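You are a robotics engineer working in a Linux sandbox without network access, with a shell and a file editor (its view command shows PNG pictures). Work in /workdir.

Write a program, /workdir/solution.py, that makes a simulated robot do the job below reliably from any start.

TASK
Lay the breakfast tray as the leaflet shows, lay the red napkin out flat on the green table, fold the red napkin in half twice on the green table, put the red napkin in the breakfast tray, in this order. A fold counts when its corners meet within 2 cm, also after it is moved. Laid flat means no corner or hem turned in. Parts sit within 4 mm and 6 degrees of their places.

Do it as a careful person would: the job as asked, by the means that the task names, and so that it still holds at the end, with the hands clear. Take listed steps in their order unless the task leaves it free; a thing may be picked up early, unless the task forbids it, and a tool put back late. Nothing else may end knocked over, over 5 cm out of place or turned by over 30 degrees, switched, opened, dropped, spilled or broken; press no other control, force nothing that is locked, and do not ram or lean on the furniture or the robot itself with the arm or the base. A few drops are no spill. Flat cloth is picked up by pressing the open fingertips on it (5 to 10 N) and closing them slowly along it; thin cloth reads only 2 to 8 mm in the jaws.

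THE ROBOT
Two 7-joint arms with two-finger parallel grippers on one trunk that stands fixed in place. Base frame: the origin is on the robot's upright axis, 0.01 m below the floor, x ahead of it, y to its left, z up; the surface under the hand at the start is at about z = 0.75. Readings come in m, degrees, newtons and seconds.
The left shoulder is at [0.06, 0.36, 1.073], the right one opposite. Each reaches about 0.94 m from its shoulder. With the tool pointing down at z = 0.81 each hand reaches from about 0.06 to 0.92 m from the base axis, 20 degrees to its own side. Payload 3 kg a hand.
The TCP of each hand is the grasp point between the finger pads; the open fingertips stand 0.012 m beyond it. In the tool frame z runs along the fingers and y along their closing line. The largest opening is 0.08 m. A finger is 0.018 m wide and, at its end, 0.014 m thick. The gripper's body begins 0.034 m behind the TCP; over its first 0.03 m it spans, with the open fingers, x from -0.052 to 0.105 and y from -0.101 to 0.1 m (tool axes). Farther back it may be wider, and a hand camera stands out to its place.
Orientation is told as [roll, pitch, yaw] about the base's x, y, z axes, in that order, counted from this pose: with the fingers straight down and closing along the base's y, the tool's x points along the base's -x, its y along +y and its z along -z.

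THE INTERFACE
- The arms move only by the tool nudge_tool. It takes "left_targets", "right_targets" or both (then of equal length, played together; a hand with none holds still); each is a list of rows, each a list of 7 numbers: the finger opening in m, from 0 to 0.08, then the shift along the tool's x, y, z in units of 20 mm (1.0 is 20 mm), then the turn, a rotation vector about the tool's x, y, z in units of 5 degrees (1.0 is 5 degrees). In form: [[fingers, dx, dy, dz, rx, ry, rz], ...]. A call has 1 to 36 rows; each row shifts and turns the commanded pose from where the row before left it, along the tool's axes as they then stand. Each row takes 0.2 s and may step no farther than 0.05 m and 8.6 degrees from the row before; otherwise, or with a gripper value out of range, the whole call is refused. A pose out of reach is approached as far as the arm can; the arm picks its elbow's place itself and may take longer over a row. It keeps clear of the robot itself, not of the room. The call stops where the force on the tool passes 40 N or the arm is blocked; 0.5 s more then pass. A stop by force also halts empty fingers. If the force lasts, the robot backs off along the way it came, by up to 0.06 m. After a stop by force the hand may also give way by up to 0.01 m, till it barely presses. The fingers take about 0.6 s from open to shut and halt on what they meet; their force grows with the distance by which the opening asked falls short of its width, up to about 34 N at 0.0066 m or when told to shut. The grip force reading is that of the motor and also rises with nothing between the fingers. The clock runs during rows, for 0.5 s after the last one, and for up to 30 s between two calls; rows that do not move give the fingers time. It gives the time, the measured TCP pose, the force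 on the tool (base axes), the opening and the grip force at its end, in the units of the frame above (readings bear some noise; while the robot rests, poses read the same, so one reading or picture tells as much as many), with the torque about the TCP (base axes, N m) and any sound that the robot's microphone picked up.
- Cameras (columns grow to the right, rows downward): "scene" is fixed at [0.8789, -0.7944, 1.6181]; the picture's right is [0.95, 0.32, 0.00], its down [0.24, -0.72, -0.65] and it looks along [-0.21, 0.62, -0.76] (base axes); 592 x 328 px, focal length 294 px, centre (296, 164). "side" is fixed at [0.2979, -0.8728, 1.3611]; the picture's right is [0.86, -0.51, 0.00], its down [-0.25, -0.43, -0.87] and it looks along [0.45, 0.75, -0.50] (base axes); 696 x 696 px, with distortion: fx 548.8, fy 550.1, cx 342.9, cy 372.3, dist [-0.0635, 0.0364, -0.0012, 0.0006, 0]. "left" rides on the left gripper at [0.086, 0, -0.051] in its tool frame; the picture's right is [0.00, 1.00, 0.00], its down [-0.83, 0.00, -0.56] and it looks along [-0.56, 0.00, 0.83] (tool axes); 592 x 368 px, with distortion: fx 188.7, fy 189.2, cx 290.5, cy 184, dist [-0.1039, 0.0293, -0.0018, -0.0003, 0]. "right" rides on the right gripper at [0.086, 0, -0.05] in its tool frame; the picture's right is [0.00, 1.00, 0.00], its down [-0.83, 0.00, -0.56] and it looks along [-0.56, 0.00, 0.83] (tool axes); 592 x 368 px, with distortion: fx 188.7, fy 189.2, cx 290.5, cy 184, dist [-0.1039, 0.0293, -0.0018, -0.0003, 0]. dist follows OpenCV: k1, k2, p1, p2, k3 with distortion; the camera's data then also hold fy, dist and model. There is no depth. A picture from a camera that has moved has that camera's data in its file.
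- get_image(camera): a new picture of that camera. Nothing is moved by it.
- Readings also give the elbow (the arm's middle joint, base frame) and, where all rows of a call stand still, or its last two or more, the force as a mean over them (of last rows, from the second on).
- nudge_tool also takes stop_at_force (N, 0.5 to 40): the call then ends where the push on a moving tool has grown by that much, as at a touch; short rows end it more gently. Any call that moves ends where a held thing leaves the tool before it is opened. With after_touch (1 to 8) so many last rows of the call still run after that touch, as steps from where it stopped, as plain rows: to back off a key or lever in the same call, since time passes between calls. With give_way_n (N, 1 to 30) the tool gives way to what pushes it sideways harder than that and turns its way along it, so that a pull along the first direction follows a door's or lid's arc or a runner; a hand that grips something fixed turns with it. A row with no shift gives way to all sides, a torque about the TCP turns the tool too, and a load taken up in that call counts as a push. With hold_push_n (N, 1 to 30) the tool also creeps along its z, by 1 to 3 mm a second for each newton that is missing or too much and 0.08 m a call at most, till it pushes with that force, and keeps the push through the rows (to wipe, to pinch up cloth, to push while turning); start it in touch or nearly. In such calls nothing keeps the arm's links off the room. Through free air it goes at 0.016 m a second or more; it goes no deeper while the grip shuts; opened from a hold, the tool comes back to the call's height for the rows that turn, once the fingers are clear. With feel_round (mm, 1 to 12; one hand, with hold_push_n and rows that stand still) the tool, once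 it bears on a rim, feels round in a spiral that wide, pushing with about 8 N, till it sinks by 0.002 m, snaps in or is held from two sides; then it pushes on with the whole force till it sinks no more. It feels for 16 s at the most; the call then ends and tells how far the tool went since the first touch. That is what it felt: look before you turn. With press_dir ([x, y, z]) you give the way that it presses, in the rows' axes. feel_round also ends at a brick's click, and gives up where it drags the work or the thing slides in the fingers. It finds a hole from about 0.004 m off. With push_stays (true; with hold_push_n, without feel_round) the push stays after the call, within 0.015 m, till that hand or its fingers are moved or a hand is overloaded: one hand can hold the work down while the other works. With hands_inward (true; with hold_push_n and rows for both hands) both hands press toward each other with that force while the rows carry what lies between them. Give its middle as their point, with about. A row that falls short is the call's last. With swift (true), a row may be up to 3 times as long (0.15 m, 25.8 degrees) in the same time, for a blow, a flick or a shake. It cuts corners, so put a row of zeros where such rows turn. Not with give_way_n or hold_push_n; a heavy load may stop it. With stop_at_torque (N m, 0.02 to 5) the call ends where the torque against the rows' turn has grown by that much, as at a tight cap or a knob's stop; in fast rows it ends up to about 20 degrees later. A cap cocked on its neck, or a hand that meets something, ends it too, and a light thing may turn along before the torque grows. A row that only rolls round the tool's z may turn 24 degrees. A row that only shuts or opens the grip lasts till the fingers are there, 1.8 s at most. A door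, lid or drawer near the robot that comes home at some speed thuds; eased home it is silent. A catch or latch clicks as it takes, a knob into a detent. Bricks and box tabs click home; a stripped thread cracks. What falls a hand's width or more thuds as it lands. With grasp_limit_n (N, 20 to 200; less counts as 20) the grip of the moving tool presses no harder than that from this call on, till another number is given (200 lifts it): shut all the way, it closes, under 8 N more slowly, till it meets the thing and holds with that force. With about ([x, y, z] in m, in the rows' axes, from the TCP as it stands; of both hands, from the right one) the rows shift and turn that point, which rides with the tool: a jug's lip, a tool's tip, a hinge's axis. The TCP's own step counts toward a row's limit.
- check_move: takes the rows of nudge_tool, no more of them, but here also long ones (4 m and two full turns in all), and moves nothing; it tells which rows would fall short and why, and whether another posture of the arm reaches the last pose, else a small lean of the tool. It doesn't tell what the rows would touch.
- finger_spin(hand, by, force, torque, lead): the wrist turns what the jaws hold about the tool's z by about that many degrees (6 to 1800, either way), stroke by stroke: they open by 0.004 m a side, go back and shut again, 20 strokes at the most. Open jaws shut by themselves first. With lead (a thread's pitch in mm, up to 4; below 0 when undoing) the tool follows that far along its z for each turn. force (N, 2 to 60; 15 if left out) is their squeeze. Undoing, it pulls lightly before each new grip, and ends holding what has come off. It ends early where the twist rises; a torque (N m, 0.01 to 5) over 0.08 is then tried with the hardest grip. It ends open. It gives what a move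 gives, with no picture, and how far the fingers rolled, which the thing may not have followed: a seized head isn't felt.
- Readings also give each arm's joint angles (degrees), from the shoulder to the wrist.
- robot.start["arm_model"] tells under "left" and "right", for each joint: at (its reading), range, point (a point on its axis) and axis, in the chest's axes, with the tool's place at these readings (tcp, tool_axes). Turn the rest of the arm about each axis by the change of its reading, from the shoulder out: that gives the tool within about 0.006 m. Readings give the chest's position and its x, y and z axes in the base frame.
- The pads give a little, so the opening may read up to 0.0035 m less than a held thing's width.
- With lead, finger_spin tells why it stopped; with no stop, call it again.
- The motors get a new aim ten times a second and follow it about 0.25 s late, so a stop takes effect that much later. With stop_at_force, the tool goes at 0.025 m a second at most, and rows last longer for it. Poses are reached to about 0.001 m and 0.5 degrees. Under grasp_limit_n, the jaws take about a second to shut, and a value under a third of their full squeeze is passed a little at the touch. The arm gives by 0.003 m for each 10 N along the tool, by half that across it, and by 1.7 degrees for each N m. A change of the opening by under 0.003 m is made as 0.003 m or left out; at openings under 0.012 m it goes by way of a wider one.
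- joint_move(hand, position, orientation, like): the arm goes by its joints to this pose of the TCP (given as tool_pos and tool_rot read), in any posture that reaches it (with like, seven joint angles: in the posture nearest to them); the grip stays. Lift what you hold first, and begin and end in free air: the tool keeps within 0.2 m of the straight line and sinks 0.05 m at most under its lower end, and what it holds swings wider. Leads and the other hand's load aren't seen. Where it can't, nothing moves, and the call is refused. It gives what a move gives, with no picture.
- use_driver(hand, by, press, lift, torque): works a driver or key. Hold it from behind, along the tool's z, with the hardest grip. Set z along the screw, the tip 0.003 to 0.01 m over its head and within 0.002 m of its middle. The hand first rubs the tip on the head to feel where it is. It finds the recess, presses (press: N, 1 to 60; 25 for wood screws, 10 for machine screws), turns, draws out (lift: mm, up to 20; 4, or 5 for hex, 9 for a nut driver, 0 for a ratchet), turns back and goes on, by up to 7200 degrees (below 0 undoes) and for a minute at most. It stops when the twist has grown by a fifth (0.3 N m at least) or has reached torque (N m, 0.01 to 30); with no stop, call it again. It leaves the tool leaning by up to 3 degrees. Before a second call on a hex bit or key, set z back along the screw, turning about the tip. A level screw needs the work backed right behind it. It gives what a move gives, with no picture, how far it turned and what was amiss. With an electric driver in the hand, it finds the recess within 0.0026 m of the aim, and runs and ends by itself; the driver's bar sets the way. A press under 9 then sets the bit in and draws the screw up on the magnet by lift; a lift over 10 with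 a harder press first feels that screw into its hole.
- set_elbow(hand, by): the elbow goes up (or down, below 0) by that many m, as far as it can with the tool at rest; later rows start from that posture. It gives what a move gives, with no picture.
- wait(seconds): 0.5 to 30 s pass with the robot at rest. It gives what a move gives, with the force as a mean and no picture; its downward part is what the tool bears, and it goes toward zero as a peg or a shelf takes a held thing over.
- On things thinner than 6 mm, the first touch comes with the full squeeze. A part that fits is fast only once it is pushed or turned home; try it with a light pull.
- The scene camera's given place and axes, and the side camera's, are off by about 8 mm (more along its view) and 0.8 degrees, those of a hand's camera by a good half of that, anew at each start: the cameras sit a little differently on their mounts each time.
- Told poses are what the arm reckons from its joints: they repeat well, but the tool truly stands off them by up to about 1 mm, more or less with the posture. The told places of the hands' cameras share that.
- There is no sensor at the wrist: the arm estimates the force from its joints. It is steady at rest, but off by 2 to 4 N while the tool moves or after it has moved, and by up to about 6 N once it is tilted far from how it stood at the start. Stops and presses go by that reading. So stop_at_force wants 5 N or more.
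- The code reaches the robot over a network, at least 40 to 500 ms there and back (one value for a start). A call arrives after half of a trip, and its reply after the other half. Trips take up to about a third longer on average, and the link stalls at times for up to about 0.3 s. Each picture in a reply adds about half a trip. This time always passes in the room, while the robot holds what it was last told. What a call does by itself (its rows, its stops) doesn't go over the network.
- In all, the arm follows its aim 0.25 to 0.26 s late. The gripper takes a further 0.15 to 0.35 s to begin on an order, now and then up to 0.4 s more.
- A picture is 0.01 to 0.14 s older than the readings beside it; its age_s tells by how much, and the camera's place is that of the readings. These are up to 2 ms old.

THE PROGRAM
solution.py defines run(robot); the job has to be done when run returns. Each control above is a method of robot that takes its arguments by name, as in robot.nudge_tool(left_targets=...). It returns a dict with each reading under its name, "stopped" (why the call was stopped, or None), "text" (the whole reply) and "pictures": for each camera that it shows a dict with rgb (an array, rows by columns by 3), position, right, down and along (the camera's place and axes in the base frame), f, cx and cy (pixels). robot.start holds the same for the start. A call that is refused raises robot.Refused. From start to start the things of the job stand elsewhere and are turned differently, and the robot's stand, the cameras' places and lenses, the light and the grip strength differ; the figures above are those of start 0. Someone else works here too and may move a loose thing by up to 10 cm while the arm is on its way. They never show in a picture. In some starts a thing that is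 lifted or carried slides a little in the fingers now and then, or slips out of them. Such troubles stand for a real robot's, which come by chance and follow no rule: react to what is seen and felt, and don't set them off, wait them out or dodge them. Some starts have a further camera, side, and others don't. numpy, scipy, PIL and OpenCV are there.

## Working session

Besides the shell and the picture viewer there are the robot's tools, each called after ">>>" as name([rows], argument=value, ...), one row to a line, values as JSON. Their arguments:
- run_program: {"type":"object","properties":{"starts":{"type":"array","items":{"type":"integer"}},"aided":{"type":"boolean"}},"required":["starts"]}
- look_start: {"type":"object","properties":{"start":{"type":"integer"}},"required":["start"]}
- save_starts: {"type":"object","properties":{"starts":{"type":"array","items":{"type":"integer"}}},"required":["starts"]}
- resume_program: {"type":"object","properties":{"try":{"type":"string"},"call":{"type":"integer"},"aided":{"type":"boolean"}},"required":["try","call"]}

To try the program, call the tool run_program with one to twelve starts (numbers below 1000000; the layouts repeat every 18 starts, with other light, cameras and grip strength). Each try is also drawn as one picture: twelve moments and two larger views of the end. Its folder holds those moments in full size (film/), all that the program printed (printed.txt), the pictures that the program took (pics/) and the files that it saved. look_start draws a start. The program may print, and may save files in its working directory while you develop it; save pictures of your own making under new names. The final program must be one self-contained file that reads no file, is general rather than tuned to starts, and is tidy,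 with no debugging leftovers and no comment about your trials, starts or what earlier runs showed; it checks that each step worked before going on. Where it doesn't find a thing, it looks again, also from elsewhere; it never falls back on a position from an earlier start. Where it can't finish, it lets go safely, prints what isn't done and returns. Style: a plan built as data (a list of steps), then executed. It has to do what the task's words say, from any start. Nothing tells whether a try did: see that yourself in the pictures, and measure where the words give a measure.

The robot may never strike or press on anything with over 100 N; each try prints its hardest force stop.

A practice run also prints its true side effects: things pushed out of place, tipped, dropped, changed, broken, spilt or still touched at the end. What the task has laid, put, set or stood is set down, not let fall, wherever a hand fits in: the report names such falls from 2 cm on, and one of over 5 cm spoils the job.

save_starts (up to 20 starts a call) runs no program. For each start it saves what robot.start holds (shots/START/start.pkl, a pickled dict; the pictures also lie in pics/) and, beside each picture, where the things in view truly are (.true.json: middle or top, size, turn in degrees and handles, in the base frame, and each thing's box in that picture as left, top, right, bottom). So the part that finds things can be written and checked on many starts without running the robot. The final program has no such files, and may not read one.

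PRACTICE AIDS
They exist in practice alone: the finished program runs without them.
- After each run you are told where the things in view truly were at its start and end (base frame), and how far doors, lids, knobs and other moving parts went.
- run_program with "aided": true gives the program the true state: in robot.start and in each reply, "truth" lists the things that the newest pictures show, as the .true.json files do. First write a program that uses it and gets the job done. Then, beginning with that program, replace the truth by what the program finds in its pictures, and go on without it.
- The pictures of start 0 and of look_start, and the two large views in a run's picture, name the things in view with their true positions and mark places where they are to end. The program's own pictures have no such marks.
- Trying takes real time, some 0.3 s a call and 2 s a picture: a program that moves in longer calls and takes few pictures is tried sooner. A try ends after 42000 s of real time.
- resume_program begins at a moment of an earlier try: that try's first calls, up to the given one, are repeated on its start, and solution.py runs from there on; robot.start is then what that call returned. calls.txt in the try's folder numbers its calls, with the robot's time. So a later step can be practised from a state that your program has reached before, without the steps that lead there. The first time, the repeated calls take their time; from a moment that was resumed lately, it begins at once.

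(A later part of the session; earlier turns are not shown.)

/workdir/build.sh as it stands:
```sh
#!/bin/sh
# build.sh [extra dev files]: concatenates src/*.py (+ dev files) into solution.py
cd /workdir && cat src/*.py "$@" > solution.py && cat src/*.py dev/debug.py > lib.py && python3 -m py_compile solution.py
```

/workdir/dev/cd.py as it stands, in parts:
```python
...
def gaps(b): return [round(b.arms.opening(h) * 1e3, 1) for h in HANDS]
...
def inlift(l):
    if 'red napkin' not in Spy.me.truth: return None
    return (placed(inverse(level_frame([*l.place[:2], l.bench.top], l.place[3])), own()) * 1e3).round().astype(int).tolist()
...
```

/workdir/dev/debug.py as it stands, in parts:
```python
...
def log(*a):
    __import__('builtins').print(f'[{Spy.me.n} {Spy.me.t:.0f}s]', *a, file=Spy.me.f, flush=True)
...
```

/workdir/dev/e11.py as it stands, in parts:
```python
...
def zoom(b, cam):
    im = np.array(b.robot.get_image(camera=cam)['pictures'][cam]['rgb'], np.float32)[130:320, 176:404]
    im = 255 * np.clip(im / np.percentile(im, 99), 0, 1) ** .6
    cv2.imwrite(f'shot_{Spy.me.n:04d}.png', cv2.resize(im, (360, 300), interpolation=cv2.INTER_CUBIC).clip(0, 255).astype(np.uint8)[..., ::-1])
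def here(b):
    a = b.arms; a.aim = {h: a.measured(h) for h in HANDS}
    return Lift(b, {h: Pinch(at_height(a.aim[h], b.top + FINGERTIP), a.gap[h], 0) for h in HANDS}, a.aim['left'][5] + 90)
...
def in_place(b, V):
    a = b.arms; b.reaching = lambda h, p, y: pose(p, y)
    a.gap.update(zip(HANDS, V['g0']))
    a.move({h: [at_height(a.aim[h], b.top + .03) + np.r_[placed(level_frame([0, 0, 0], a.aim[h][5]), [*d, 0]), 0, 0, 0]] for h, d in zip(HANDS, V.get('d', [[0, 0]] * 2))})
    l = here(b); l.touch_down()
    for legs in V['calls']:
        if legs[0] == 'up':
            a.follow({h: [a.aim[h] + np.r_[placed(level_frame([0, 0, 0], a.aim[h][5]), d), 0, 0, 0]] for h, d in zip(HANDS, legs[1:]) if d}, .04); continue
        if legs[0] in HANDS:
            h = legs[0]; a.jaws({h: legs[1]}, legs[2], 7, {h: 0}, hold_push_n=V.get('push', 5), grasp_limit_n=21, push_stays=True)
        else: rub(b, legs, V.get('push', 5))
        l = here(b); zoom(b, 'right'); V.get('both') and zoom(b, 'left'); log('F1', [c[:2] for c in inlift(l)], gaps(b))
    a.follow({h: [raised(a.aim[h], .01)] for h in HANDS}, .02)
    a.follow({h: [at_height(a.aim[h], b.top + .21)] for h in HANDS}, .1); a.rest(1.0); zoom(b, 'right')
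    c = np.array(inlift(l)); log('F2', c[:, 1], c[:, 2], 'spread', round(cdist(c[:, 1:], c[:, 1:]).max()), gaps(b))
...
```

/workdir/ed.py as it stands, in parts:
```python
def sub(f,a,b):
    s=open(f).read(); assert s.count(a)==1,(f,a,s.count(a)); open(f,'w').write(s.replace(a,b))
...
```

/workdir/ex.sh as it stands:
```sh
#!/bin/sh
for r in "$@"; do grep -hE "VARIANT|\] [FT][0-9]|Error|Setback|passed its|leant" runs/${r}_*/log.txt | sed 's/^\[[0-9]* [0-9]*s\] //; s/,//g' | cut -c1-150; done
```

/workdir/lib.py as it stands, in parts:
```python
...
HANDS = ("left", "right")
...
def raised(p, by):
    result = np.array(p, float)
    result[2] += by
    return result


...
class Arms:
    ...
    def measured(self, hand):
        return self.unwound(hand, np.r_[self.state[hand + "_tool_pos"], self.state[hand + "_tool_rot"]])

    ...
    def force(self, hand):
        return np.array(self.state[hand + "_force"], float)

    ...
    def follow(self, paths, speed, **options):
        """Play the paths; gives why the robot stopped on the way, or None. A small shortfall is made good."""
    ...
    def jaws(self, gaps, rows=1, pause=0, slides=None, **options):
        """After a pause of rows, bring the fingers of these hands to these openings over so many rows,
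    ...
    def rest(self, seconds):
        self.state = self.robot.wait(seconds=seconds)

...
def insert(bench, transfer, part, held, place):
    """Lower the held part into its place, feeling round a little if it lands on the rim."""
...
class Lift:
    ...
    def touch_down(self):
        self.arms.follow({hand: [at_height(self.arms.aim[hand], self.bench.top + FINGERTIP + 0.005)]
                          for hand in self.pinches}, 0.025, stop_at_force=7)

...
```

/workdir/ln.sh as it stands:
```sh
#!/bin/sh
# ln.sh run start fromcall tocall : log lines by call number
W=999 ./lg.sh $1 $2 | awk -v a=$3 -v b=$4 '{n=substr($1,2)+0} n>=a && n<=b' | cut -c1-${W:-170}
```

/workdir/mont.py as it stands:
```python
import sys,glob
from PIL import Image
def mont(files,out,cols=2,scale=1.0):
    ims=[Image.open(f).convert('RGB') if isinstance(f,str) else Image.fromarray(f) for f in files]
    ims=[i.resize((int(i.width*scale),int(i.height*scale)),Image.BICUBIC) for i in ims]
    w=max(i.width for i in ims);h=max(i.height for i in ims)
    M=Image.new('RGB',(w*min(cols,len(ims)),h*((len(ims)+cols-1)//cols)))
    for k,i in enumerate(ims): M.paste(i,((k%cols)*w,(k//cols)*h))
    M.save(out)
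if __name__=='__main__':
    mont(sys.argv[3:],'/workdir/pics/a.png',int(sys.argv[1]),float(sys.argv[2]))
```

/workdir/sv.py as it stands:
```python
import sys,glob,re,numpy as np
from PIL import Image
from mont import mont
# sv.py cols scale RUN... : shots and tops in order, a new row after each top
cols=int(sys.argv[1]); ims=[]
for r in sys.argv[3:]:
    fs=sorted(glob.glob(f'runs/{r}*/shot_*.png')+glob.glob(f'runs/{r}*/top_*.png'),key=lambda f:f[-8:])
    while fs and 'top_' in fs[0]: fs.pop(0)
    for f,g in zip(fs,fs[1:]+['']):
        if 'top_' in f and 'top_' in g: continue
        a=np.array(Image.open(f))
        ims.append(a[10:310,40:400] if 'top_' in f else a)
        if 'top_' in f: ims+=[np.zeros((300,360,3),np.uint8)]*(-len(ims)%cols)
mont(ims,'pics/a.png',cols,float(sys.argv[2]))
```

```bash
cd /workdir && sed -n 1,185p src/50_arms.py
```

```text
# ---------------------------------------------------------------- moving the arms

ROW_TIME, MAX_ROWS = 0.2, 36
SIDE = {"left": 1.0, "right": -1.0}
MIRROR = {hand: np.diag([1, side, 1, 1]) for hand, side in SIDE.items()}
MIDDLE_YAW = {"left": -60.0, "right": 60.0}
WRIST_BEHIND_TCP, WRIST_OFFSET, WRIST_REACH = 0.207, 0.088, (0.235, 0.705)
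# A posture is the range in which the elbow stands outward of the line to the hand, and joint angles like it.
ELBOW_UP, ELBOW_OUT = ((-0.03, 0.06), [5, 10, 5, 105, 0, 70]), ((0.08, 0.25), [-55, 35, 85, 105, -35, 80])
SQUEEZE = 21


def other(hand):
    return HANDS[1 - HANDS.index(hand)]


class Arms:
    """Moves the tools through poses given in the base frame, and takes the hands' pictures."""

    def __init__(self, robot):
        self.robot = robot
        self.state = robot.wait(seconds=0.5)
        self.aim = {hand: self.measured(hand) for hand in HANDS}
        self.gap = {hand: self.opening(hand) for hand in HANDS}
        self.mount = {}
        for hand in HANDS:
            picture = robot.get_image(camera=hand)["pictures"][hand]
            self.mount[hand] = Mount(inverse(tool_frame(self.aim[hand])) @ camera_frame(picture))
        chest = frame(np.array(self.state["chest axes"]).T, self.state["chest position"])
        self.shoulder = {"left": placed(chest, [0.06, 0.36, 0]), "right": placed(chest, [0.06, -0.36, 0])}

    def measured(self, hand):
        return self.unwound(hand, np.r_[self.state[hand + "_tool_pos"], self.state[hand + "_tool_rot"]])

    def opening(self, hand):
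        return float(np.clip(self.state[hand + "_finger_gap"], 0, OPEN))

    def shut(self, hand):
        """Shut the fingers gently; gives the width of what is between them."""
        self.jaws({hand: 0.0}, grasp_limit_n=SQUEEZE)
        return self.opening(hand)

    def force(self, hand):
        return np.array(self.state[hand + "_force"], float)

    @staticmethod
    def unwound(hand, p):
        """The pose with its yaw counted the way round that this wrist can turn."""
        return np.r_[p[:5], wrapped(p[5], MIDDLE_YAW[hand])]

    def outward(self, hand, p):
        """The level line from the shoulder to this point or pose."""
        return at_height(p[:3] - self.shoulder[hand], 0)

    def ease(self, hand, p):
        """About how far the pose lies within the arm's range; below zero it is out of reach."""
        tool = tool_frame(p)
        pointing = tool[:3, 2]
        flange = tool[:3, 3] - WRIST_BEHIND_TCP * pointing - self.shoulder[hand]
        outward = unit(flange - (flange @ pointing) * pointing)
        stretch = norm(flange - WRIST_OFFSET * outward)
        twist = np.degrees(np.arctan2(tool[:3, 1] @ outward, -tool[:3, 0] @ outward))
        twist = abs(wrapped(twist + 45 * np.sign(MIDDLE_YAW[hand])))
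        forearm = np.degrees(np.arccos(np.clip((stretch ** 2 + 0.0476) / (0.786 * stretch), -1, 1)))
        bend = angle_between(flange - WRIST_OFFSET * outward, pointing) - forearm - 12
        return min(stretch - WRIST_REACH[0], WRIST_REACH[1] - stretch, (145 - twist) / 500, (bend + 22) / 500)

    def wrist_frame(self, hand, p):
        flange = placed(tool_frame(p), [0, 0, -WRIST_BEHIND_TCP])
        return level_frame(flange, bearing(flange - self.shoulder[hand])) @ MIRROR[hand]

    def gap_between(self, poses):
        """About how far the hands and the forearms stay apart in these poses."""
        hands = [placed(tool_frame(p), HAND_BODY) for p in poses.values()]
        forearms = [placed(self.wrist_frame(hand, p), FOREARM)[:, :2] for hand, p in poses.items()]
        return min(cdist(*hands).min(), cdist(*forearms).min() - 2 * FOREARM_RADIUS)

    def elbow_outward(self, hand):
        outward = SIDE[hand] * heading(bearing(self.outward(hand, self.aim[hand])) + 90)
        return (self.state[hand + "_elbow"] - self.shoulder[hand]) @ outward

    def set_elbow(self, hand, posture):
        """Undo the drift of the elbow, so that the forearms keep apart; the tool ends where it is."""
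        (least, most), joints = posture
        if not least < self.elbow_outward(hand) < most:
            self.swing(hand, self.aim[hand], joints)

    def swing(self, hand, p, joints):
        """Go to the pose by the joints, into a posture like this one, if the robot can."""
        with suppress(self.robot.Refused):
            self.state = self.robot.joint_move(hand=hand, position=p[:3].tolist(), orientation=p[3:].tolist(),
                                               like=joints + [self.state[hand + "_joint angles"][6]])
            self.aim[hand] = self.measured(hand)

    def raise_elbows(self):
        """With the tools at rest, raise an elbow that has sunk toward the other arm."""
        for hand in HANDS:
            if self.elbow_outward(hand) < -0.08:
                with suppress(self.robot.Refused):
                    self.state = self.robot.set_elbow(hand=hand, by=0.2)
                    self.aim[hand] = self.measured(hand)

    def steps(self, paths, speed):
        """For each hand, its aim and then one pose a row along its path; the hands keep time."""
        stops = {hand: [self.aim[hand]] + [self.unwound(hand, p) for p in path] for hand, path in paths.items()}
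        legs = np.array([np.diff(way, axis=0) for way in stops.values()])
        rows = np.maximum(norm(legs[..., :3]) / (speed * ROW_TIME), abs(legs[..., 3:]).sum(-1) / 8.4)
        counts = np.maximum(np.ceil(rows.max(axis=0) - 1e-6), 1).astype(int)
        return {hand: np.vstack([way[0]] + [np.linspace(a, b, n + 1)[1:] for a, b, n in zip(way, way[1:], counts)])
                for hand, way in stops.items()}

    def rows(self, hand, poses):
        frames = [tool_frame(p) for p in poses]
        changes = [inverse(a) @ b for a, b in zip(frames, frames[1:])]
        return [np.r_[self.gap[hand], change[:3, 3] / 0.02,
                      Rotation.from_matrix(change[:3, :3]).as_rotvec(degrees=True) / 5].tolist()
                for change in changes]

    def can_follow(self, paths):
        targets = {}
        for hand, poses in self.steps(paths, 0.24).items():
            some = np.unique(np.linspace(0, len(poses) - 1, MAX_ROWS).round().astype(int))
            targets[hand + "_targets"] = self.rows(hand, poses[some])
        return "would fall short" not in self.robot.check_move(**targets)["text"]

    def follow(self, paths, speed, **options):
        """Play the paths; gives why the robot stopped on the way, or None. A small shortfall is made good."""
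        steps = self.steps(paths, speed)
        for first in range(0, len(next(iter(steps.values()))) - 1, MAX_ROWS):
            chunk = {hand: poses[first:first + MAX_ROWS + 1] for hand, poses in steps.items()}
            short = self.play(chunk, options)
            if short and not self.state["stopped"] and all(norm((self.aim[hand] - poses[-1])[:3]) < 0.06
                                                           for hand, poses in chunk.items()):
                short = self.play(self.steps({hand: poses[-1:] for hand, poses in chunk.items()}, 0.05), options)
            if self.state["stopped"] or short:
                return self.state["stopped"] or "the arm fell short"
        return None

    def play(self, steps, options):
        """Make one call of these steps; tells whether an arm fell short."""
        self.state = self.robot.nudge_tool(
            **{hand + "_targets": self.rows(hand, poses) for hand, poses in steps.items()}, **options)
        arrived = [self.take_aim(hand, poses) for hand, poses in steps.items()]
        return not all(arrived) and "out of reach" in self.state["text"]

    def take_aim(self, hand, poses):
        """Keep track of the commanded pose after a call; tells whether the tool got to the last pose."""
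        now = self.measured(hand)
        miss = now - poses[-1]
        close = norm(miss[:3]) < 0.003 and norm(miss[3:]) < 1.5 and not self.state["stopped"]
        self.aim[hand] = poses[-1] + (0.15 if close else 1.0) * miss
        return norm(miss[:3]) < 0.012 and norm(miss[3:]) < 5

    def move(self, paths, speed=0.24, **options):
        stopped = self.follow(paths, speed, **options)
        if stopped:
            raise Blocked(stopped)

    def go(self, hand, *poses, speed=0.24):
        self.move({hand: poses}, speed)

    def touch(self, hand, goal, force=6, speed=0.012):
        """Move toward the goal till the tool meets something; tells whether it did."""
        return self.follow({hand: [goal]}, speed, stop_at_force=force) is not None

    def jaws(self, gaps, rows=1, pause=0, slides=None, **options):
        """After a pause of rows, bring the fingers of these hands to these openings over so many rows,
        while the hands slide that far along their closing lines."""
        targets = {}
        for hand, gap in gaps.items():
            table = np.zeros((pause + rows, 7))
            table[:, 0] = np.r_[[self.gap[hand]] * pause, np.linspace(self.opening(hand), gap, rows + 1)[1:]]
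            table[pause:, 2] = slides[hand] / rows / 0.02 if slides else 0
            targets[hand + "_targets"] = table.tolist()
        self.state = self.robot.nudge_tool(**targets, **options)
        self.gap.update(gaps)
        self.aim.update({hand: self.measured(hand) for hand in slides or ()})

    def rest(self, seconds):
        self.state = self.robot.wait(seconds=seconds)

    def look(self, hand):
        return View(self.robot.get_image(camera=hand)["pictures"][hand], self.mount[hand], self.opening(hand))
```

```bash
cd /workdir && cat dev/debug.py | head -70; cat ed.py; sed -n 338,352p runs/092_start57/calls.txt | cut -c1-200
```

```text
# ======== development only ========
import pickle, time, traceback
np.set_printoptions(precision=4, suppress=True, linewidth=200)
TRUE = dict(zip(PARTS, ['blue juice glass', 'white egg cup', 'small honey jar', 'salt shaker', 'white egg']))
JOINTS = []
class Spy:
    me = None
    def __init__(s, robot):
        s.r = robot; s.start = robot.start; s.Refused = robot.Refused; s.n = 0; s.t = 0; s.truth = {}; Spy.me = s; s.last = None; s.pics = {}; s.f = open('log.txt', 'w'); s.t0 = time.time()
    def __getattr__(s, name):
        def call(**kw):
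            r = getattr(s.r, name)(**kw); s.n += 1
            if 'time_s' in r: s.t = r['time_s']; s.last = r; JOINTS.append((s.n, {k: r[k] for k in r if k.endswith(('angles', 'elbow', 'tool_pos', 'tool_rot', '_force', 'gap'))}))
            for t in r.get('truth') or []: s.truth[t['name'] + ('_top' if 'top' in t else '')] = t
            ex = [l for l in r['text'].split('\n') if not l.startswith(('left_', 'right_', 'chest', 'time_s', 'left joints', 'right joints', 'taken', 'stops so far', 'hardest press')) and 'as much as was asked' not in l]
            if ex and name != 'check_move': log('  !', name, str(ex)[:260])
            if name == 'check_move': s.checked = r['text']
            if name == 'get_image':
                c = kw['camera']; s.pics[s.n] = dict({k: v for k, v in r['pictures'][c].items() if k != 'rgb'}, cam=c, truth=dict(s.truth), read={k: v for k, v in (s.last or {}).items() if k not in ('text', 'truth', 'pictures')})
            return r
        return call
def log(*a):
    __import__('builtins').print(f'[{Spy.me.n} {Spy.me.t:.0f}s]', *a, file=Spy.me.f, flush=True)
def true_frame(part):
    t = Spy.me.truth.get(TRUE[part])
    return None if t is None else level_frame(t['centre'], t['yaw'] - 90, t['tilt'])
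def fr(f): return None if f is None else f'{(f[:3, 3] * 1e3).round(1)} tilt {angle_between(f[:3, 2], UP):.1f}@{bearing(f[:, 2]):.0f}'
def trace(name, after=None, before=None, owner=None):
    fn = getattr(owner, name) if owner else globals()[name]
    def w(*a, **k):
        if before: log(name, '>', before(*a, **k))
        try: r = fn(*a, **k)
        except Setback as e:
            if not getattr(e, 'seen', 0): log('SETBACK in', name, e); e.seen = 1
            raise
        if after: log(name, after(r, *a, **k))
        return r
    setattr(owner, name, w) if owner else globals().__setitem__(name, w)
def true_held(b, hand, part):
    t = true_frame(part)
    return None if t is None else inverse(tool_frame(b.arms.measured(hand))) @ t
trace('locate', lambda r, b, p: (p.name, [q.name[:5] for q in b.parts], fr(b.parts[p]), fr(true_frame(p))))
trace('uncover', lambda r, b, p: p.name)
trace('make_room', lambda r, b, p: p.name)
trace('plan_transfer', lambda r, b, p, g: r and (r.hand, round(float(r.cost), 1), r.take.round(3).tolist(), r.give.round(3).tolist(), 'direct' if r.goal is g else 'relay'))
trace('pick_up', lambda r, b, h, p, t: (fr(r), fr(true_held(b, h, p)), b.arms.opening(h)))
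trace('check_hold', lambda r, b, h, p, held, v: ('same' if r is held else 'SLID ' + fr(r), fr(true_held(b, h, p)), b.arms.opening(h)))
trace('touch', lambda r, a, h, g, *x: (r, ((a.measured(h) - g)[:3] * 1e3).round(1).tolist(), a.force(h).tolist()), owner=Arms)
trace('seen_in_seat', lambda r, b, p, pl, h: ('goal', fr(seat(b, p, pl)), 'seen', fr(r), 'true', fr(true_frame(p))))
trace('lay_part')
BENCH = []
_init = Bench.__init__
def _keep(self, robot): _init(self, robot); BENCH.append(self)
Bench.__init__ = _keep
def spied(fn):
    def run(robot):
        spy = Spy(robot)
        try: fn(spy)
        except Exception as e: type(e).__name__ == 'TimeUp' or log(traceback.format_exc()) or __import__('builtins').print(traceback.format_exc()[-200:])
        finally:
            b = BENCH[-1]
            log('END real', round(time.time() - spy.t0))
            pickle.dump(dict(joints=JOINTS, pics=spy.pics, mount={h: (m.told, m.error) for h, m in b.arms.mount.items()}, table=b.table, half=b.table_half, tray=b.tray), open('data.pkl', 'wb'))
    return run
def sub(f,a,b):
    s=open(f).read(); assert s.count(a)==1,(f,a,s.count(a)); open(f,'w').write(s.replace(a,b))
def fn(f,name,new):
    """replace the def/class `name` (top-level, or method if name starts with '.') with new text"""
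    import ast
    s=open(f).read(); L=s.split('\n'); t=ast.parse(s)
    nodes=[n for n in (ast.walk(t) if name[0]=='.' else t.body) if getattr(n,'name',None)==name.lstrip('.') and isinstance(n,(ast.FunctionDef,ast.ClassDef)) and (n.col_offset>0)==(name[0]=='.')]
    assert len(nodes)==1,(name,len(nodes)); n=nodes[0]
    if new.strip(): L[n.lineno-1:n.end_lineno]=new.strip('\n').split('\n')
    else:
        e=n.end_lineno
        while e<len(L) and not L[e].strip(): e+=1
        L[n.lineno-1:e]=[]
    open(f,'w').write('\n'.join(L))
338 623.0 s get_image
339 624.8 s nudge_tool
340 626.0 s joint_move
341 628.0 s nudge_tool
342 628.1 s get_image
343 628.3 s get_image
344 629.0 s check_move
345 631.0 s nudge_tool
346 633.2 s nudge_tool
347 640.2 s nudge_tool
348 641.2 s nudge_tool
349 643.8 s nudge_tool
350 647.0 s nudge_tool
351 649.3 s wait
352 655.1 s nudge_tool
```

```bash
cd /workdir && cat > /tmp/e.py <<'EOF'
import sys; sys.path.insert(0,'/workdir')
from ed import *
sub('dev/e11.py',"        if legs[0] in HANDS:\n","""        if legs[0] == 'free':
            if legs[1]: a.follow({h: [raised(a.aim[h], legs[1])] for h in HANDS}, .02)
            log('F1 force', [a.force(h)[2] for h in HANDS]); a.jaws(dict.fromkeys(HANDS, legs[2]), legs[3], grasp_limit_n=21)
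        elif legs[0] == 'push': V['push'] = legs[1]; continue
        elif legs[0] in HANDS:
""")
sub('dev/e11.py',"log('F1', [c[:2] for c in inlift(l)], gaps(b))","log('F1', [c[:2] for c in inlift(l)], gaps(b), [round((a.measured(h)[2] - b.top) * 1e3, 1) for h in HANDS])")
sub('dev/e11.py',"    l = here(b); l.touch_down()\n","    l = here(b); l.touch_down(); log('F0', [c[:2] for c in inlift(l)])\n")
sub('dev/e11.py',"a.rest(1.0); zoom(b, 'right')","a.rest(1.0); zoom(b, V.get('cam', 'right'))")
sub('dev/e11.py',"l = here(b); zoom(b, 'right');","l = here(b); zoom(b, V.get('cam', 'right'));")
EOF
python3 /tmp/e.py; ./ln.sh 092 57 330 360 | cut -c1-200
cat > q.py <<'EOF'
"""q.py 'python list of variants' -> dev/queue.json"""
import json,sys
N=None
def P(n=7): return [n,N,N,0]
def C(n,g,g2=None): return [n,g,g if g2 is None else g2,0]
json.dump(eval(sys.argv[1]),open('/workdir/dev/queue.json','w'))
EOF
python3 q.py "[dict(src='092_start57',g0=[.08,.08],push=9,both=1,calls=[[P(),C(6,.04)],[C(2,.026)],[C(1,.018)],[C(1,.012)],[C(2,0)]])]"; ./build.sh dev/debug.py dev/cd.py dev/e11.py
```

```text
[332 618s] sheet [374 186 376 188] 2 ([[115 266 2] [-213 113 2] [-220 97 1] [119 265 1]] 0.52 11)
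[332 618s] CHECK 1 True [186 376 188 374] 2 [3 2 4 3] [362 375 4 17 365 378]
[335 621s] sheet [373 187 376 187] 2 ([[115 266 2] [-213 113 2] [-220 97 1] [119 265 1]] 0.52 11)
[335 621s] FOLD 2 0.08 A
[338 623s] sheet [374 186 376 186] 2 ([[115 266 2] [-213 113 2] [-220 97 1] [119 265 1]] 0.52 11)
[343 628s] sheet [375 188 375 188] 2 ([[115 266 2] [-213 113 2] [-220 97 1] [119 265 1]] 0.52 11)
[344 628s] F0 [[185 -93 2] [-177 -83 2] [-190 -94 1] [188 -96 1]]
[348 641s] F1 [[148 -91 3] [-143 -84 2] [-160 -88 1] [159 -89 1]] [3.1 3.1]
[348 641s] PINCH l gap 0.08 3.1 [-128 337] yaw -61 lean 0 sw 16
[348 641s] PINCH r gap 0.08 3.1 [-56 195] yaw 119 lean 0 sw 17
[352 655s] lay ([-26 150] 3 run130 [3.1 3.1] [[-135 -94 1] [-132 -89 3] [-158 -84 2] [-161 -80 1]])
[355 660s] push_over [[-135 -94 1] [-133 -89 3] [-158 -84 2] [-161 -80 1]]
[355 660s] FOLDED [5 25 30 25 29 5]
[358 663s] sheet [187 186 210 186] 7 ([[-161 56 1] [-159 61 3] [-184 65 2] [-187 69 1]] 0.27 23)
[358 663s] CHECK 2 False [187 186 210 186] 7 [ 8 6 11 10] [5 25 30 25 29 5]
[358 663s] PRINT check the second fold: the fold is askew
```

>>> resume_program(try="092_start57", call=345, aided=true)

```text
start 57: the program ran to its end; ended at 654 s after 24 calls; force stops 0; side effects: red napkin is still touched; picture: runs/093_start57/film.png
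truly, at the start (base frame, m): blue juice glass middle [0.822, 0.163, 0.784], turned -35.0 degrees; white egg cup middle [0.513, 0.113, 0.769], turned -177.0 degrees; small honey jar middle [0.625, 0.07, 0.766], turned 128.0 degrees; salt shaker middle [0.408, 0.079, 0.775], turned 156.0 degrees; white egg middle [0.696, 0.129, 0.763], turned -167.0 degrees; red napkin middle [0.656, -0.207, 0.765], its own corners [[0.631, -0.09, 0.763], [0.567, -0.216, 0.746], [0.634, -0.255, 0.767], [0.748, -0.198, 0.743]], 26% lying open; green table top [0.705, -0.159, 0.743], turned -87.0 degrees; breakfast tray top [0.537, -0.492, 0.749], turned -87.0 degrees; egg rest middle [0.435, 0.239, 0.75], turned -87.0 degrees; breakfast tray middle [0.571, -0.49, 0.752], turned -87.0 degrees
truly, at the end (base frame, m): blue juice glass middle [0.687, -0.406, 0.79], turned -35.0 degrees; white egg cup middle [0.691, -0.464, 0.775], turned 63.0 degrees; small honey jar middle [0.692, -0.522, 0.772], turned 174.0 degrees; salt shaker middle [0.696, -0.574, 0.781], turned -160.0 degrees; white egg middle [0.691, -0.464, 0.813], turned 153.0 degrees; red napkin middle [0.603, 0.099, 0.874], its own corners [[0.66, 0.028, 0.792], [0.637, 0.025, 0.8], [0.631, 0.027, 0.77], [0.648, 0.038, 0.771]], 6% lying open; green table top [0.705, -0.159, 0.743], turned -87.0 degrees; breakfast tray top [0.537, -0.492, 0.749], turned -87.0 degrees; egg rest middle [0.435, 0.239, 0.75], turned -87.0 degrees
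```

```bash
cd /workdir; ./ex.sh 093; python3 sv.py 4 1 093
```

```text
VARIANT {'src': '092_start57' 'g0': [0.08 0.08] 'push': 9 'both': 1 'calls': [[[7 None None 0] [6 0.04 0.04 0]] [[2 0.026 0.026 0]] [[1 0.018 0.018 0]
F0 [[185 -93] [-177 -83] [-189 -93] [188 -96]]
F1 [[165 -93] [-156 -85] [-169 -94] [168 -96]] [38.4 39.7] [np.float64(13.9) np.float64(14.9)]
F1 [[159 -92] [-150 -85] [-162 -93] [162 -95]] [25.1 26.4] [np.float64(13.9) np.float64(14.9)]
F1 [[156 -90] [-148 -81] [-161 -90] [161 -91]] [17.7 18.0] [np.float64(13.9) np.float64(14.9)]
F1 [[152 -92] [-146 -83] [-161 -89] [162 -90]] [11.2 11.2] [np.float64(13.9) np.float64(14.9)]
F1 [[148 -91] [-143 -83] [-161 -86] [161 -85]] [3.1 3.1] [np.float64(13.9) np.float64(14.9)]
F2 [-91 -82 -78 -77] [50 58 28 29] spread 30 [3.1 3.1]
```

View /workdir/pics/a.png

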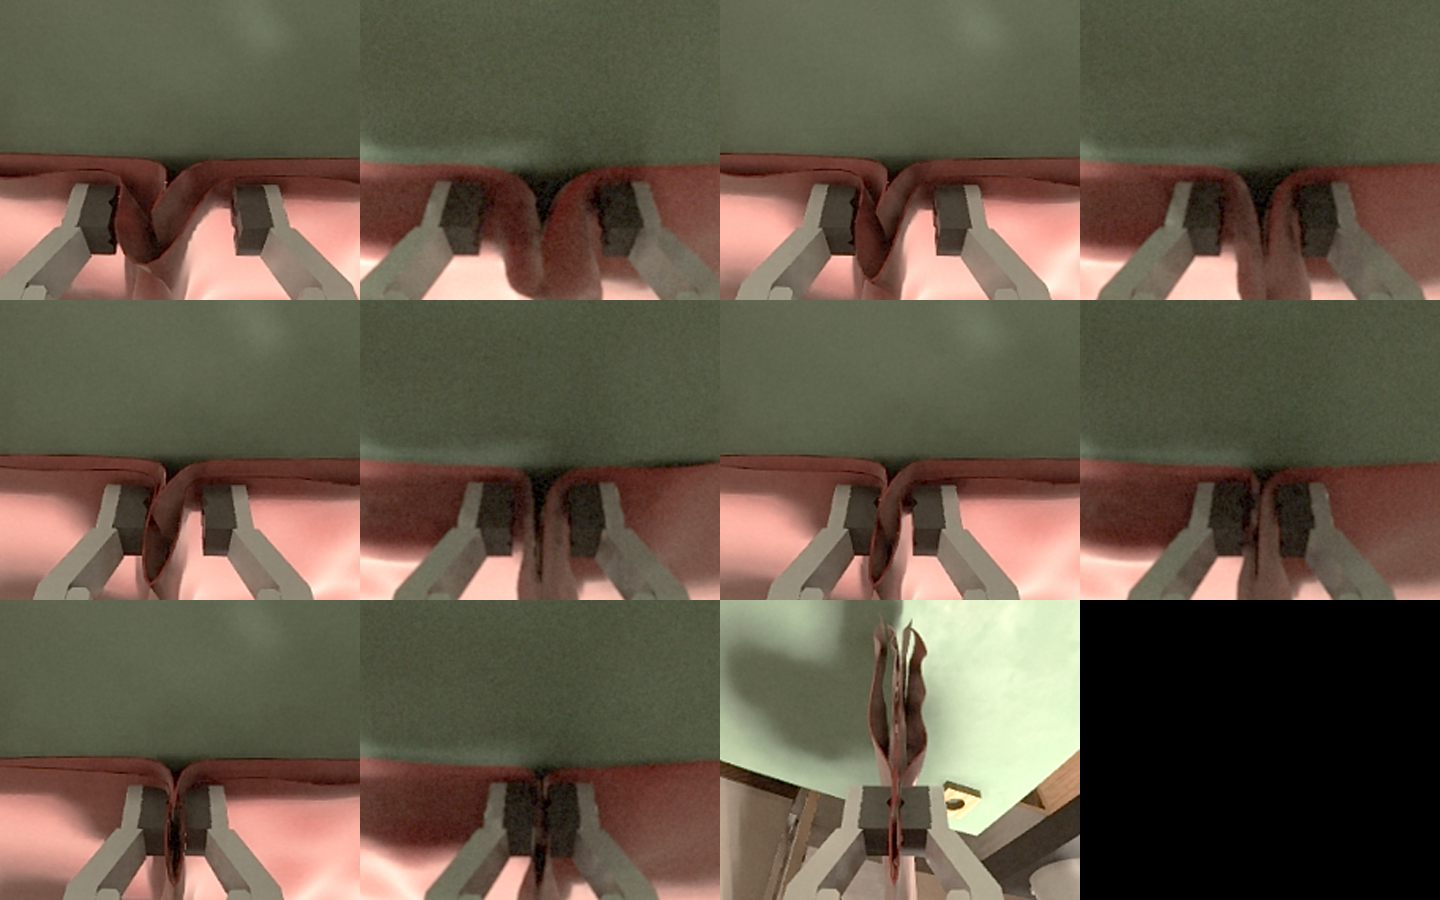

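```bash
cd /workdir && sed -i 's/\[round((a.measured(h)\[2\] - b.top) \* 1e3, 1) for h in HANDS\]/[round(float(a.measured(h)[2] - b.top) * 1e3, 1) for h in HANDS]/; s/\[a.force(h)\[2\] for h in HANDS\]/[float(a.force(h)[2]) for h in HANDS]/' dev/e11.py && python3 q.py "[dict(src='092_start57',g0=[.08,.08],push=9,calls=[[P(),C(8,.026)],['free',.001,0,4]]), dict(src='092_start57',g0=[.068,.068],push=9,calls=[[P(),C(5,.035)],[C(3,.016)],[C(3,0)]]), dict(src='092_start57',g0=[.06,.06],push=9,calls=[[P(),C(4,.035)],[C(3,.016)],[C(3,0)]])]"; ./build.sh dev/debug.py dev/cd.py dev/e11.py
```

```text
(no output)
```

>>> resume_program(try="092_start57", call=345, aided=true)

```text
start 57: the program ran to its end; ended at 651 s after 14 calls; force stops 0; side effects: red napkin is still touched; picture: runs/094_start57/film.png
truly, at the start (base frame, m): blue juice glass middle [0.822, 0.163, 0.784], turned -35.0 degrees; white egg cup middle [0.513, 0.113, 0.769], turned -177.0 degrees; small honey jar middle [0.625, 0.07, 0.766], turned 128.0 degrees; salt shaker middle [0.408, 0.079, 0.775], turned 156.0 degrees; white egg middle [0.696, 0.129, 0.763], turned -167.0 degrees; red napkin middle [0.656, -0.207, 0.765], its own corners [[0.631, -0.09, 0.763], [0.567, -0.216, 0.746], [0.634, -0.255, 0.767], [0.748, -0.198, 0.743]], 26% lying open; green table top [0.705, -0.159, 0.743], turned -87.0 degrees; breakfast tray top [0.537, -0.492, 0.749], turned -87.0 degrees; egg rest middle [0.435, 0.239, 0.75], turned -87.0 degrees; breakfast tray middle [0.571, -0.49, 0.752], turned -87.0 degrees
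truly, at the end (base frame, m): blue juice glass middle [0.687, -0.406, 0.79], turned -35.0 degrees; white egg cup middle [0.691, -0.464, 0.775], turned 63.0 degrees; small honey jar middle [0.692, -0.522, 0.772], turned 174.0 degrees; salt shaker middle [0.696, -0.574, 0.781], turned -160.0 degrees; white egg middle [0.691, -0.464, 0.813], turned 153.0 degrees; red napkin middle [0.602, 0.099, 0.874], its own corners [[0.659, 0.028, 0.792], [0.638, 0.026, 0.8], [0.631, 0.027, 0.77], [0.649, 0.039, 0.771]], 5% lying open; green table top [0.705, -0.159, 0.743], turned -87.0 degrees; breakfast tray top [0.537, -0.492, 0.749], turned -87.0 degrees; egg rest middle [0.435, 0.239, 0.75], turned -87.0 degrees
```

>>> resume_program(try="092_start57", call=345, aided=true)

```text
start 57: the program ran to its end; ended at 651 s after 15 calls; force stops 0; side effects: red napkin is still touched; picture: runs/095_start57/film.png
truly, at the start (base frame, m): blue juice glass middle [0.822, 0.163, 0.784], turned -35.0 degrees; white egg cup middle [0.513, 0.113, 0.769], turned -177.0 degrees; small honey jar middle [0.625, 0.07, 0.766], turned 128.0 degrees; salt shaker middle [0.408, 0.079, 0.775], turned 156.0 degrees; white egg middle [0.696, 0.129, 0.763], turned -167.0 degrees; red napkin middle [0.656, -0.207, 0.765], its own corners [[0.631, -0.09, 0.763], [0.567, -0.216, 0.746], [0.634, -0.255, 0.767], [0.748, -0.198, 0.743]], 26% lying open; green table top [0.705, -0.159, 0.743], turned -87.0 degrees; breakfast tray top [0.537, -0.492, 0.749], turned -87.0 degrees; egg rest middle [0.435, 0.239, 0.75], turned -87.0 degrees; breakfast tray middle [0.571, -0.49, 0.752], turned -87.0 degrees
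truly, at the end (base frame, m): blue juice glass middle [0.687, -0.406, 0.79], turned -35.0 degrees; white egg cup middle [0.691, -0.464, 0.775], turned 63.0 degrees; small honey jar middle [0.692, -0.522, 0.772], turned 174.0 degrees; salt shaker middle [0.696, -0.574, 0.781], turned -160.0 degrees; white egg middle [0.691, -0.464, 0.813], turned 153.0 degrees; red napkin middle [0.592, 0.12, 0.838], its own corners [[0.656, 0.032, 0.77], [0.645, 0.04, 0.778], [0.591, 0.038, 0.743], [0.656, 0.146, 0.743]], 10% lying open; green table top [0.705, -0.159, 0.743], turned -87.0 degrees; breakfast tray top [0.537, -0.492, 0.749], turned -87.0 degrees; egg rest middle [0.435, 0.239, 0.75], turned -87.0 degrees
```

>>> resume_program(try="092_start57", call=345, aided=true)

```text
start 57: the program ran to its end; ended at 650 s after 15 calls; force stops 0; side effects: red napkin is still touched; picture: runs/096_start57/film.png
truly, at the start (base frame, m): blue juice glass middle [0.822, 0.163, 0.784], turned -35.0 degrees; white egg cup middle [0.513, 0.113, 0.769], turned -177.0 degrees; small honey jar middle [0.625, 0.07, 0.766], turned 128.0 degrees; salt shaker middle [0.408, 0.079, 0.775], turned 156.0 degrees; white egg middle [0.696, 0.129, 0.763], turned -167.0 degrees; red napkin middle [0.656, -0.207, 0.765], its own corners [[0.631, -0.09, 0.763], [0.567, -0.216, 0.746], [0.634, -0.255, 0.767], [0.748, -0.198, 0.743]], 26% lying open; green table top [0.705, -0.159, 0.743], turned -87.0 degrees; breakfast tray top [0.537, -0.492, 0.749], turned -87.0 degrees; egg rest middle [0.435, 0.239, 0.75], turned -87.0 degrees; breakfast tray middle [0.571, -0.49, 0.752], turned -87.0 degrees
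truly, at the end (base frame, m): blue juice glass middle [0.687, -0.406, 0.79], turned -35.0 degrees; white egg cup middle [0.691, -0.464, 0.775], turned 63.0 degrees; small honey jar middle [0.692, -0.522, 0.772], turned 174.0 degrees; salt shaker middle [0.696, -0.574, 0.781], turned -160.0 degrees; white egg middle [0.691, -0.464, 0.813], turned 153.0 degrees; red napkin middle [0.591, 0.126, 0.839], its own corners [[0.652, 0.035, 0.772], [0.644, 0.042, 0.779], [0.584, 0.047, 0.743], [0.654, 0.161, 0.743]], 11% lying open; green table top [0.705, -0.159, 0.743], turned -87.0 degrees; breakfast tray top [0.537, -0.492, 0.749], turned -87.0 degrees; egg rest middle [0.435, 0.239, 0.75], turned -87.0 degrees
```

```bash
cd /workdir; ./ex.sh 094 095 096; python3 sv.py 4 1 094 095 096
```

```text
VARIANT {'src': '092_start57' 'g0': [0.08 0.08] 'push': 9 'calls': [[[7 None None 0] [8 0.026 0.026 0]] ['free' 0.001 0 4]]}
F0 [[185 -93] [-177 -83] [-189 -93] [188 -96]]
F1 [[159 -93] [-150 -85] [-162 -94] [162 -95]] [25.1 24.5] [13.9 14.9]
F1 force [7.0 6.5]
F1 [[149 -90] [-144 -83] [-159 -87] [160 -86]] [3.1 3.1] [13.9 15.0]
F2 [-91 -82 -78 -76] [50 58 28 29] spread 30 [3.1 3.1]
VARIANT {'src': '092_start57' 'g0': [0.068 0.068] 'push': 9 'calls': [[[7 None None 0] [5 0.035 0.035 0]] [[3 0.016 0.016 0]] [[3 0 0 0]]]}
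F0 [[185 -93] [-177 -83] [-189 -93] [188 -96]]
F1 [[169 -93] [-160 -86] [-172 -96] [173 -94]] [35.0 34.7] [13.9 15.0]
F1 [[160 -92] [-154 -86] [-166 -95] [171 -91]] [16.1 16.4] [14.0 15.0]
F1 [[168 -88] [-159 -81] [-172 -89] [178 -86]] [4.3 6.2] [14.2 15.3]
F2 [-86 -74 -49  13] [28 36  1  1] spread 103 [1.9 2.2]
VARIANT {'src': '092_start57' 'g0': [0.06 0.06] 'push': 9 'calls': [[[7 None None 0] [4 0.035 0.035 0]] [[3 0.016 0.016 0]] [[3 0 0 0]]]}
F0 [[185 -93] [-177 -83] [-189 -93] [188 -97]]
F1 [[174 -93] [-164 -84] [-177 -94] [179 -93]] [33.5 33.5] [13.9 14.9]
F1 [[165 -90] [-157 -85] [-175 -90] [177 -87]] [13.9 14.6] [13.9 15.0]
F1 [[165 -90] [-156 -84] [-175 -87] [178 -87]] [2.2 2.2] [14.0 14.9]
F2 [-81 -71 -37  28] [29 37  1  1] spread 113 [2.2 2.2]
```

View /workdir/pics/a.png

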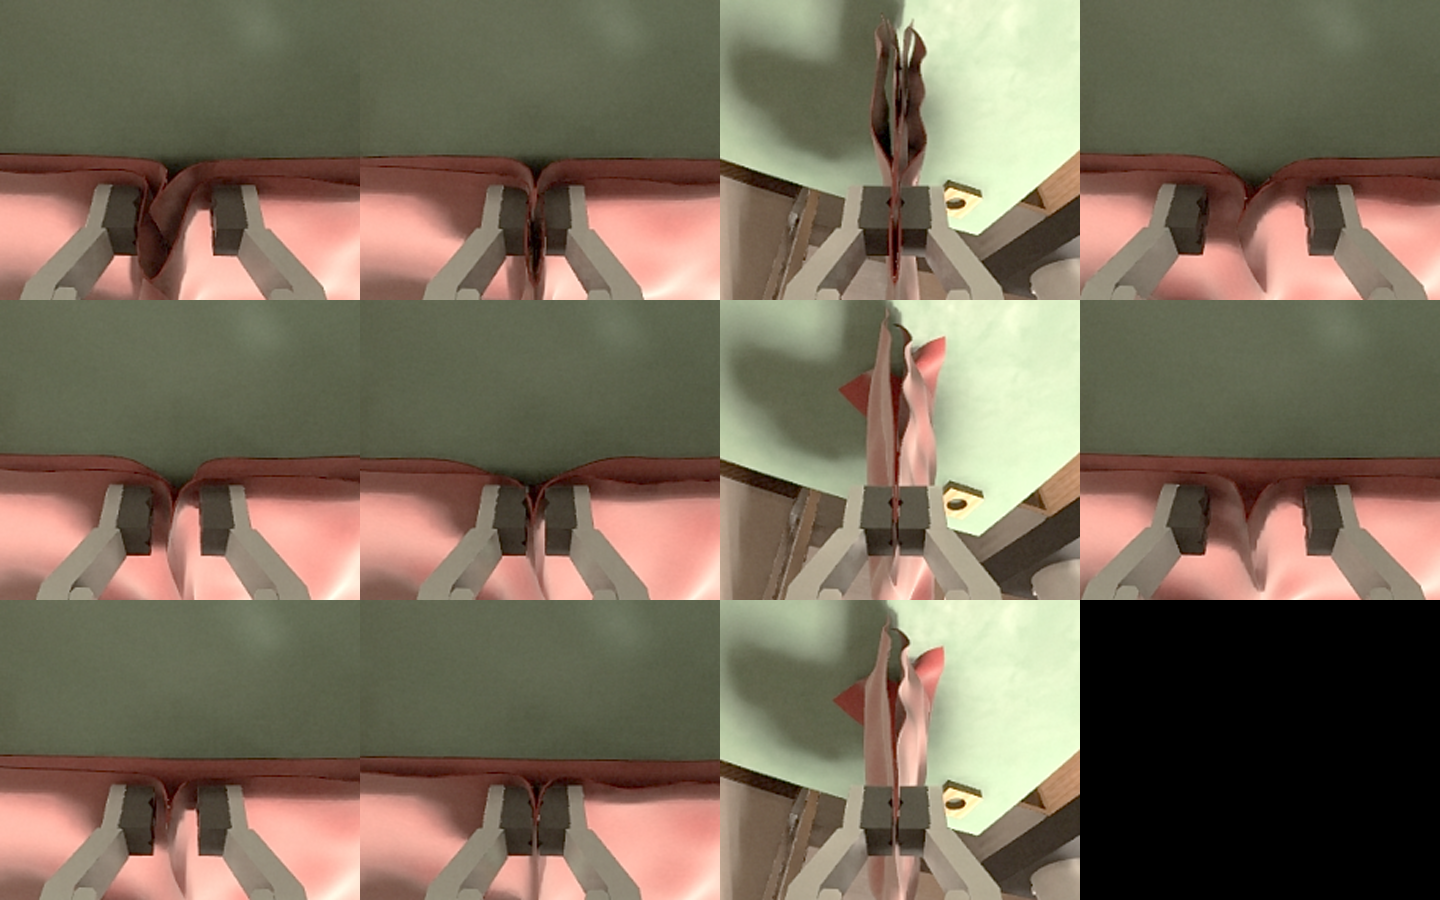

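```bash
cd /workdir && python3 q.py "[dict(src='092_start57',g0=[.08,.08],push=9,calls=[[P(),C(8,.026)],['free',.0035,0,4]]), dict(src='092_start57',g0=[.08,.08],push=9,calls=[[P(),C(8,.022)],['free',.006,0,2]])]"
```

```text
(no output)
```

>>> resume_program(try="092_start57", call=345, aided=true)

```text
start 57: the program ran to its end; ended at 651 s after 14 calls; force stops 0; side effects: red napkin is still touched; picture: runs/097_start57/film.png
truly, at the start (base frame, m): blue juice glass middle [0.822, 0.163, 0.784], turned -35.0 degrees; white egg cup middle [0.513, 0.113, 0.769], turned -177.0 degrees; small honey jar middle [0.625, 0.07, 0.766], turned 128.0 degrees; salt shaker middle [0.408, 0.079, 0.775], turned 156.0 degrees; white egg middle [0.696, 0.129, 0.763], turned -167.0 degrees; red napkin middle [0.656, -0.207, 0.765], its own corners [[0.631, -0.09, 0.763], [0.567, -0.216, 0.746], [0.634, -0.255, 0.767], [0.748, -0.198, 0.743]], 26% lying open; green table top [0.705, -0.159, 0.743], turned -87.0 degrees; breakfast tray top [0.537, -0.492, 0.749], turned -87.0 degrees; egg rest middle [0.435, 0.239, 0.75], turned -87.0 degrees; breakfast tray middle [0.571, -0.49, 0.752], turned -87.0 degrees
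truly, at the end (base frame, m): blue juice glass middle [0.687, -0.406, 0.79], turned -35.0 degrees; white egg cup middle [0.691, -0.464, 0.775], turned 63.0 degrees; small honey jar middle [0.692, -0.522, 0.772], turned 174.0 degrees; salt shaker middle [0.696, -0.574, 0.781], turned -160.0 degrees; white egg middle [0.691, -0.464, 0.813], turned 153.0 degrees; red napkin middle [0.603, 0.1, 0.873], its own corners [[0.659, 0.028, 0.791], [0.637, 0.026, 0.798], [0.63, 0.027, 0.769], [0.648, 0.039, 0.77]], 6% lying open; green table top [0.705, -0.159, 0.743], turned -87.0 degrees; breakfast tray top [0.537, -0.492, 0.749], turned -87.0 degrees; egg rest middle [0.435, 0.239, 0.75], turned -87.0 degrees
```

>>> resume_program(try="092_start57", call=345, aided=true)

```text
start 57: the program ran to its end; ended at 650 s after 14 calls; force stops 0; side effects: red napkin is still touched; picture: runs/098_start57/film.png
truly, at the start (base frame, m): blue juice glass middle [0.822, 0.163, 0.784], turned -35.0 degrees; white egg cup middle [0.513, 0.113, 0.769], turned -177.0 degrees; small honey jar middle [0.625, 0.07, 0.766], turned 128.0 degrees; salt shaker middle [0.408, 0.079, 0.775], turned 156.0 degrees; white egg middle [0.696, 0.129, 0.763], turned -167.0 degrees; red napkin middle [0.656, -0.207, 0.765], its own corners [[0.631, -0.09, 0.763], [0.567, -0.216, 0.746], [0.634, -0.255, 0.767], [0.748, -0.198, 0.743]], 26% lying open; green table top [0.705, -0.159, 0.743], turned -87.0 degrees; breakfast tray top [0.537, -0.492, 0.749], turned -87.0 degrees; egg rest middle [0.435, 0.239, 0.75], turned -87.0 degrees; breakfast tray middle [0.571, -0.49, 0.752], turned -87.0 degrees
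truly, at the end (base frame, m): blue juice glass middle [0.687, -0.406, 0.79], turned -35.0 degrees; white egg cup middle [0.691, -0.464, 0.775], turned 63.0 degrees; small honey jar middle [0.692, -0.522, 0.772], turned 174.0 degrees; salt shaker middle [0.696, -0.574, 0.781], turned -160.0 degrees; white egg middle [0.691, -0.464, 0.813], turned 153.0 degrees; red napkin middle [0.603, 0.099, 0.873], its own corners [[0.658, 0.027, 0.791], [0.637, 0.024, 0.799], [0.632, 0.025, 0.77], [0.649, 0.037, 0.77]], 5% lying open; green table top [0.705, -0.159, 0.743], turned -87.0 degrees; breakfast tray top [0.537, -0.492, 0.749], turned -87.0 degrees; egg rest middle [0.435, 0.239, 0.75], turned -87.0 degrees
```

```bash
cd /workdir; ./ex.sh 097 098; python3 sv.py 3 1 097 098
```

```text
VARIANT {'src': '092_start57' 'g0': [0.08 0.08] 'push': 9 'calls': [[[7 None None 0] [8 0.026 0.026 0]] ['free' 0.0035 0 4]]}
F0 [[185 -93] [-177 -83] [-189 -93] [188 -96]]
F1 [[159 -91] [-150 -85] [-162 -94] [162 -94]] [25.4 26.0] [13.9 14.9]
F1 force [0.9 3.3]
F1 [[148 -91] [-144 -83] [-160 -87] [159 -87]] [3.1 3.1] [14.4 15.1]
F2 [-91 -82 -78 -76] [49 56 27 28] spread 29 [3.1 3.1]
VARIANT {'src': '092_start57' 'g0': [0.08 0.08] 'push': 9 'calls': [[[7 None None 0] [8 0.022 0.022 0]] ['free' 0.006 0 2]]}
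F0 [[185 -93] [-177 -83] [-189 -93] [187 -96]]
F1 [[158 -92] [-147 -86] [-160 -94] [161 -94]] [20.5 21.4] [13.9 14.9]
F1 force [0.8 -0.8]
F1 [[149 -91] [-146 -82] [-160 -88] [160 -88]] [3.1 3.1] [16.1 16.2]
F2 [-92 -84 -81 -79] [49 57 28 28] spread 29 [3.1 3.1]
```

View /workdir/pics/a.png

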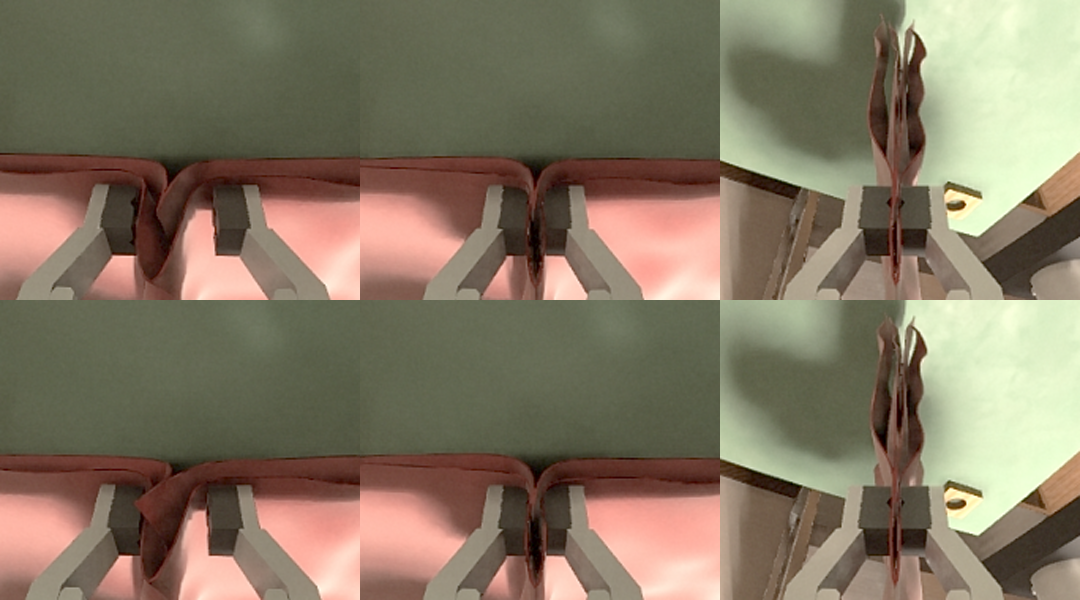

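```bash
cd /workdir
python3 q.py "[dict(src='092_start57',g0=[.08,.08],push=9,calls=[[P(),C(5,.045)],['free',.006,.055,1],[P(),C(4,.026)],[C(4,0)]]), dict(src='092_start57',g0=[.08,.08],push=9,d=[[0,-.004],[0,.004]],calls=[[P(),C(8,.026)],[C(4,0)]]), dict(src='092_start57',g0=[.08,.08],push=9,d=[[0,.004],[0,-.004]],calls=[[P(),C(8,.026)],[C(4,0)]])]"; cat dev/queue.json | head -c 200; tail -3 solution.py
```

```text
[{"src": "092_start57", "g0": [0.08, 0.08], "push": 9, "calls": [[[7, null, null, 0], [5, 0.045, 0.045, 0]], ["free", 0.006, 0.055, 1], [[7, null, null, 0], [4, 0.026, 0.026, 0]], [[4, 0, 0, 0]]]}, {"    P = variant(); b = restored(robot, P.get('src', '074_start43'))
    globals()[P.get('f', 'in_place')](b, P)
run = spied(run)
```

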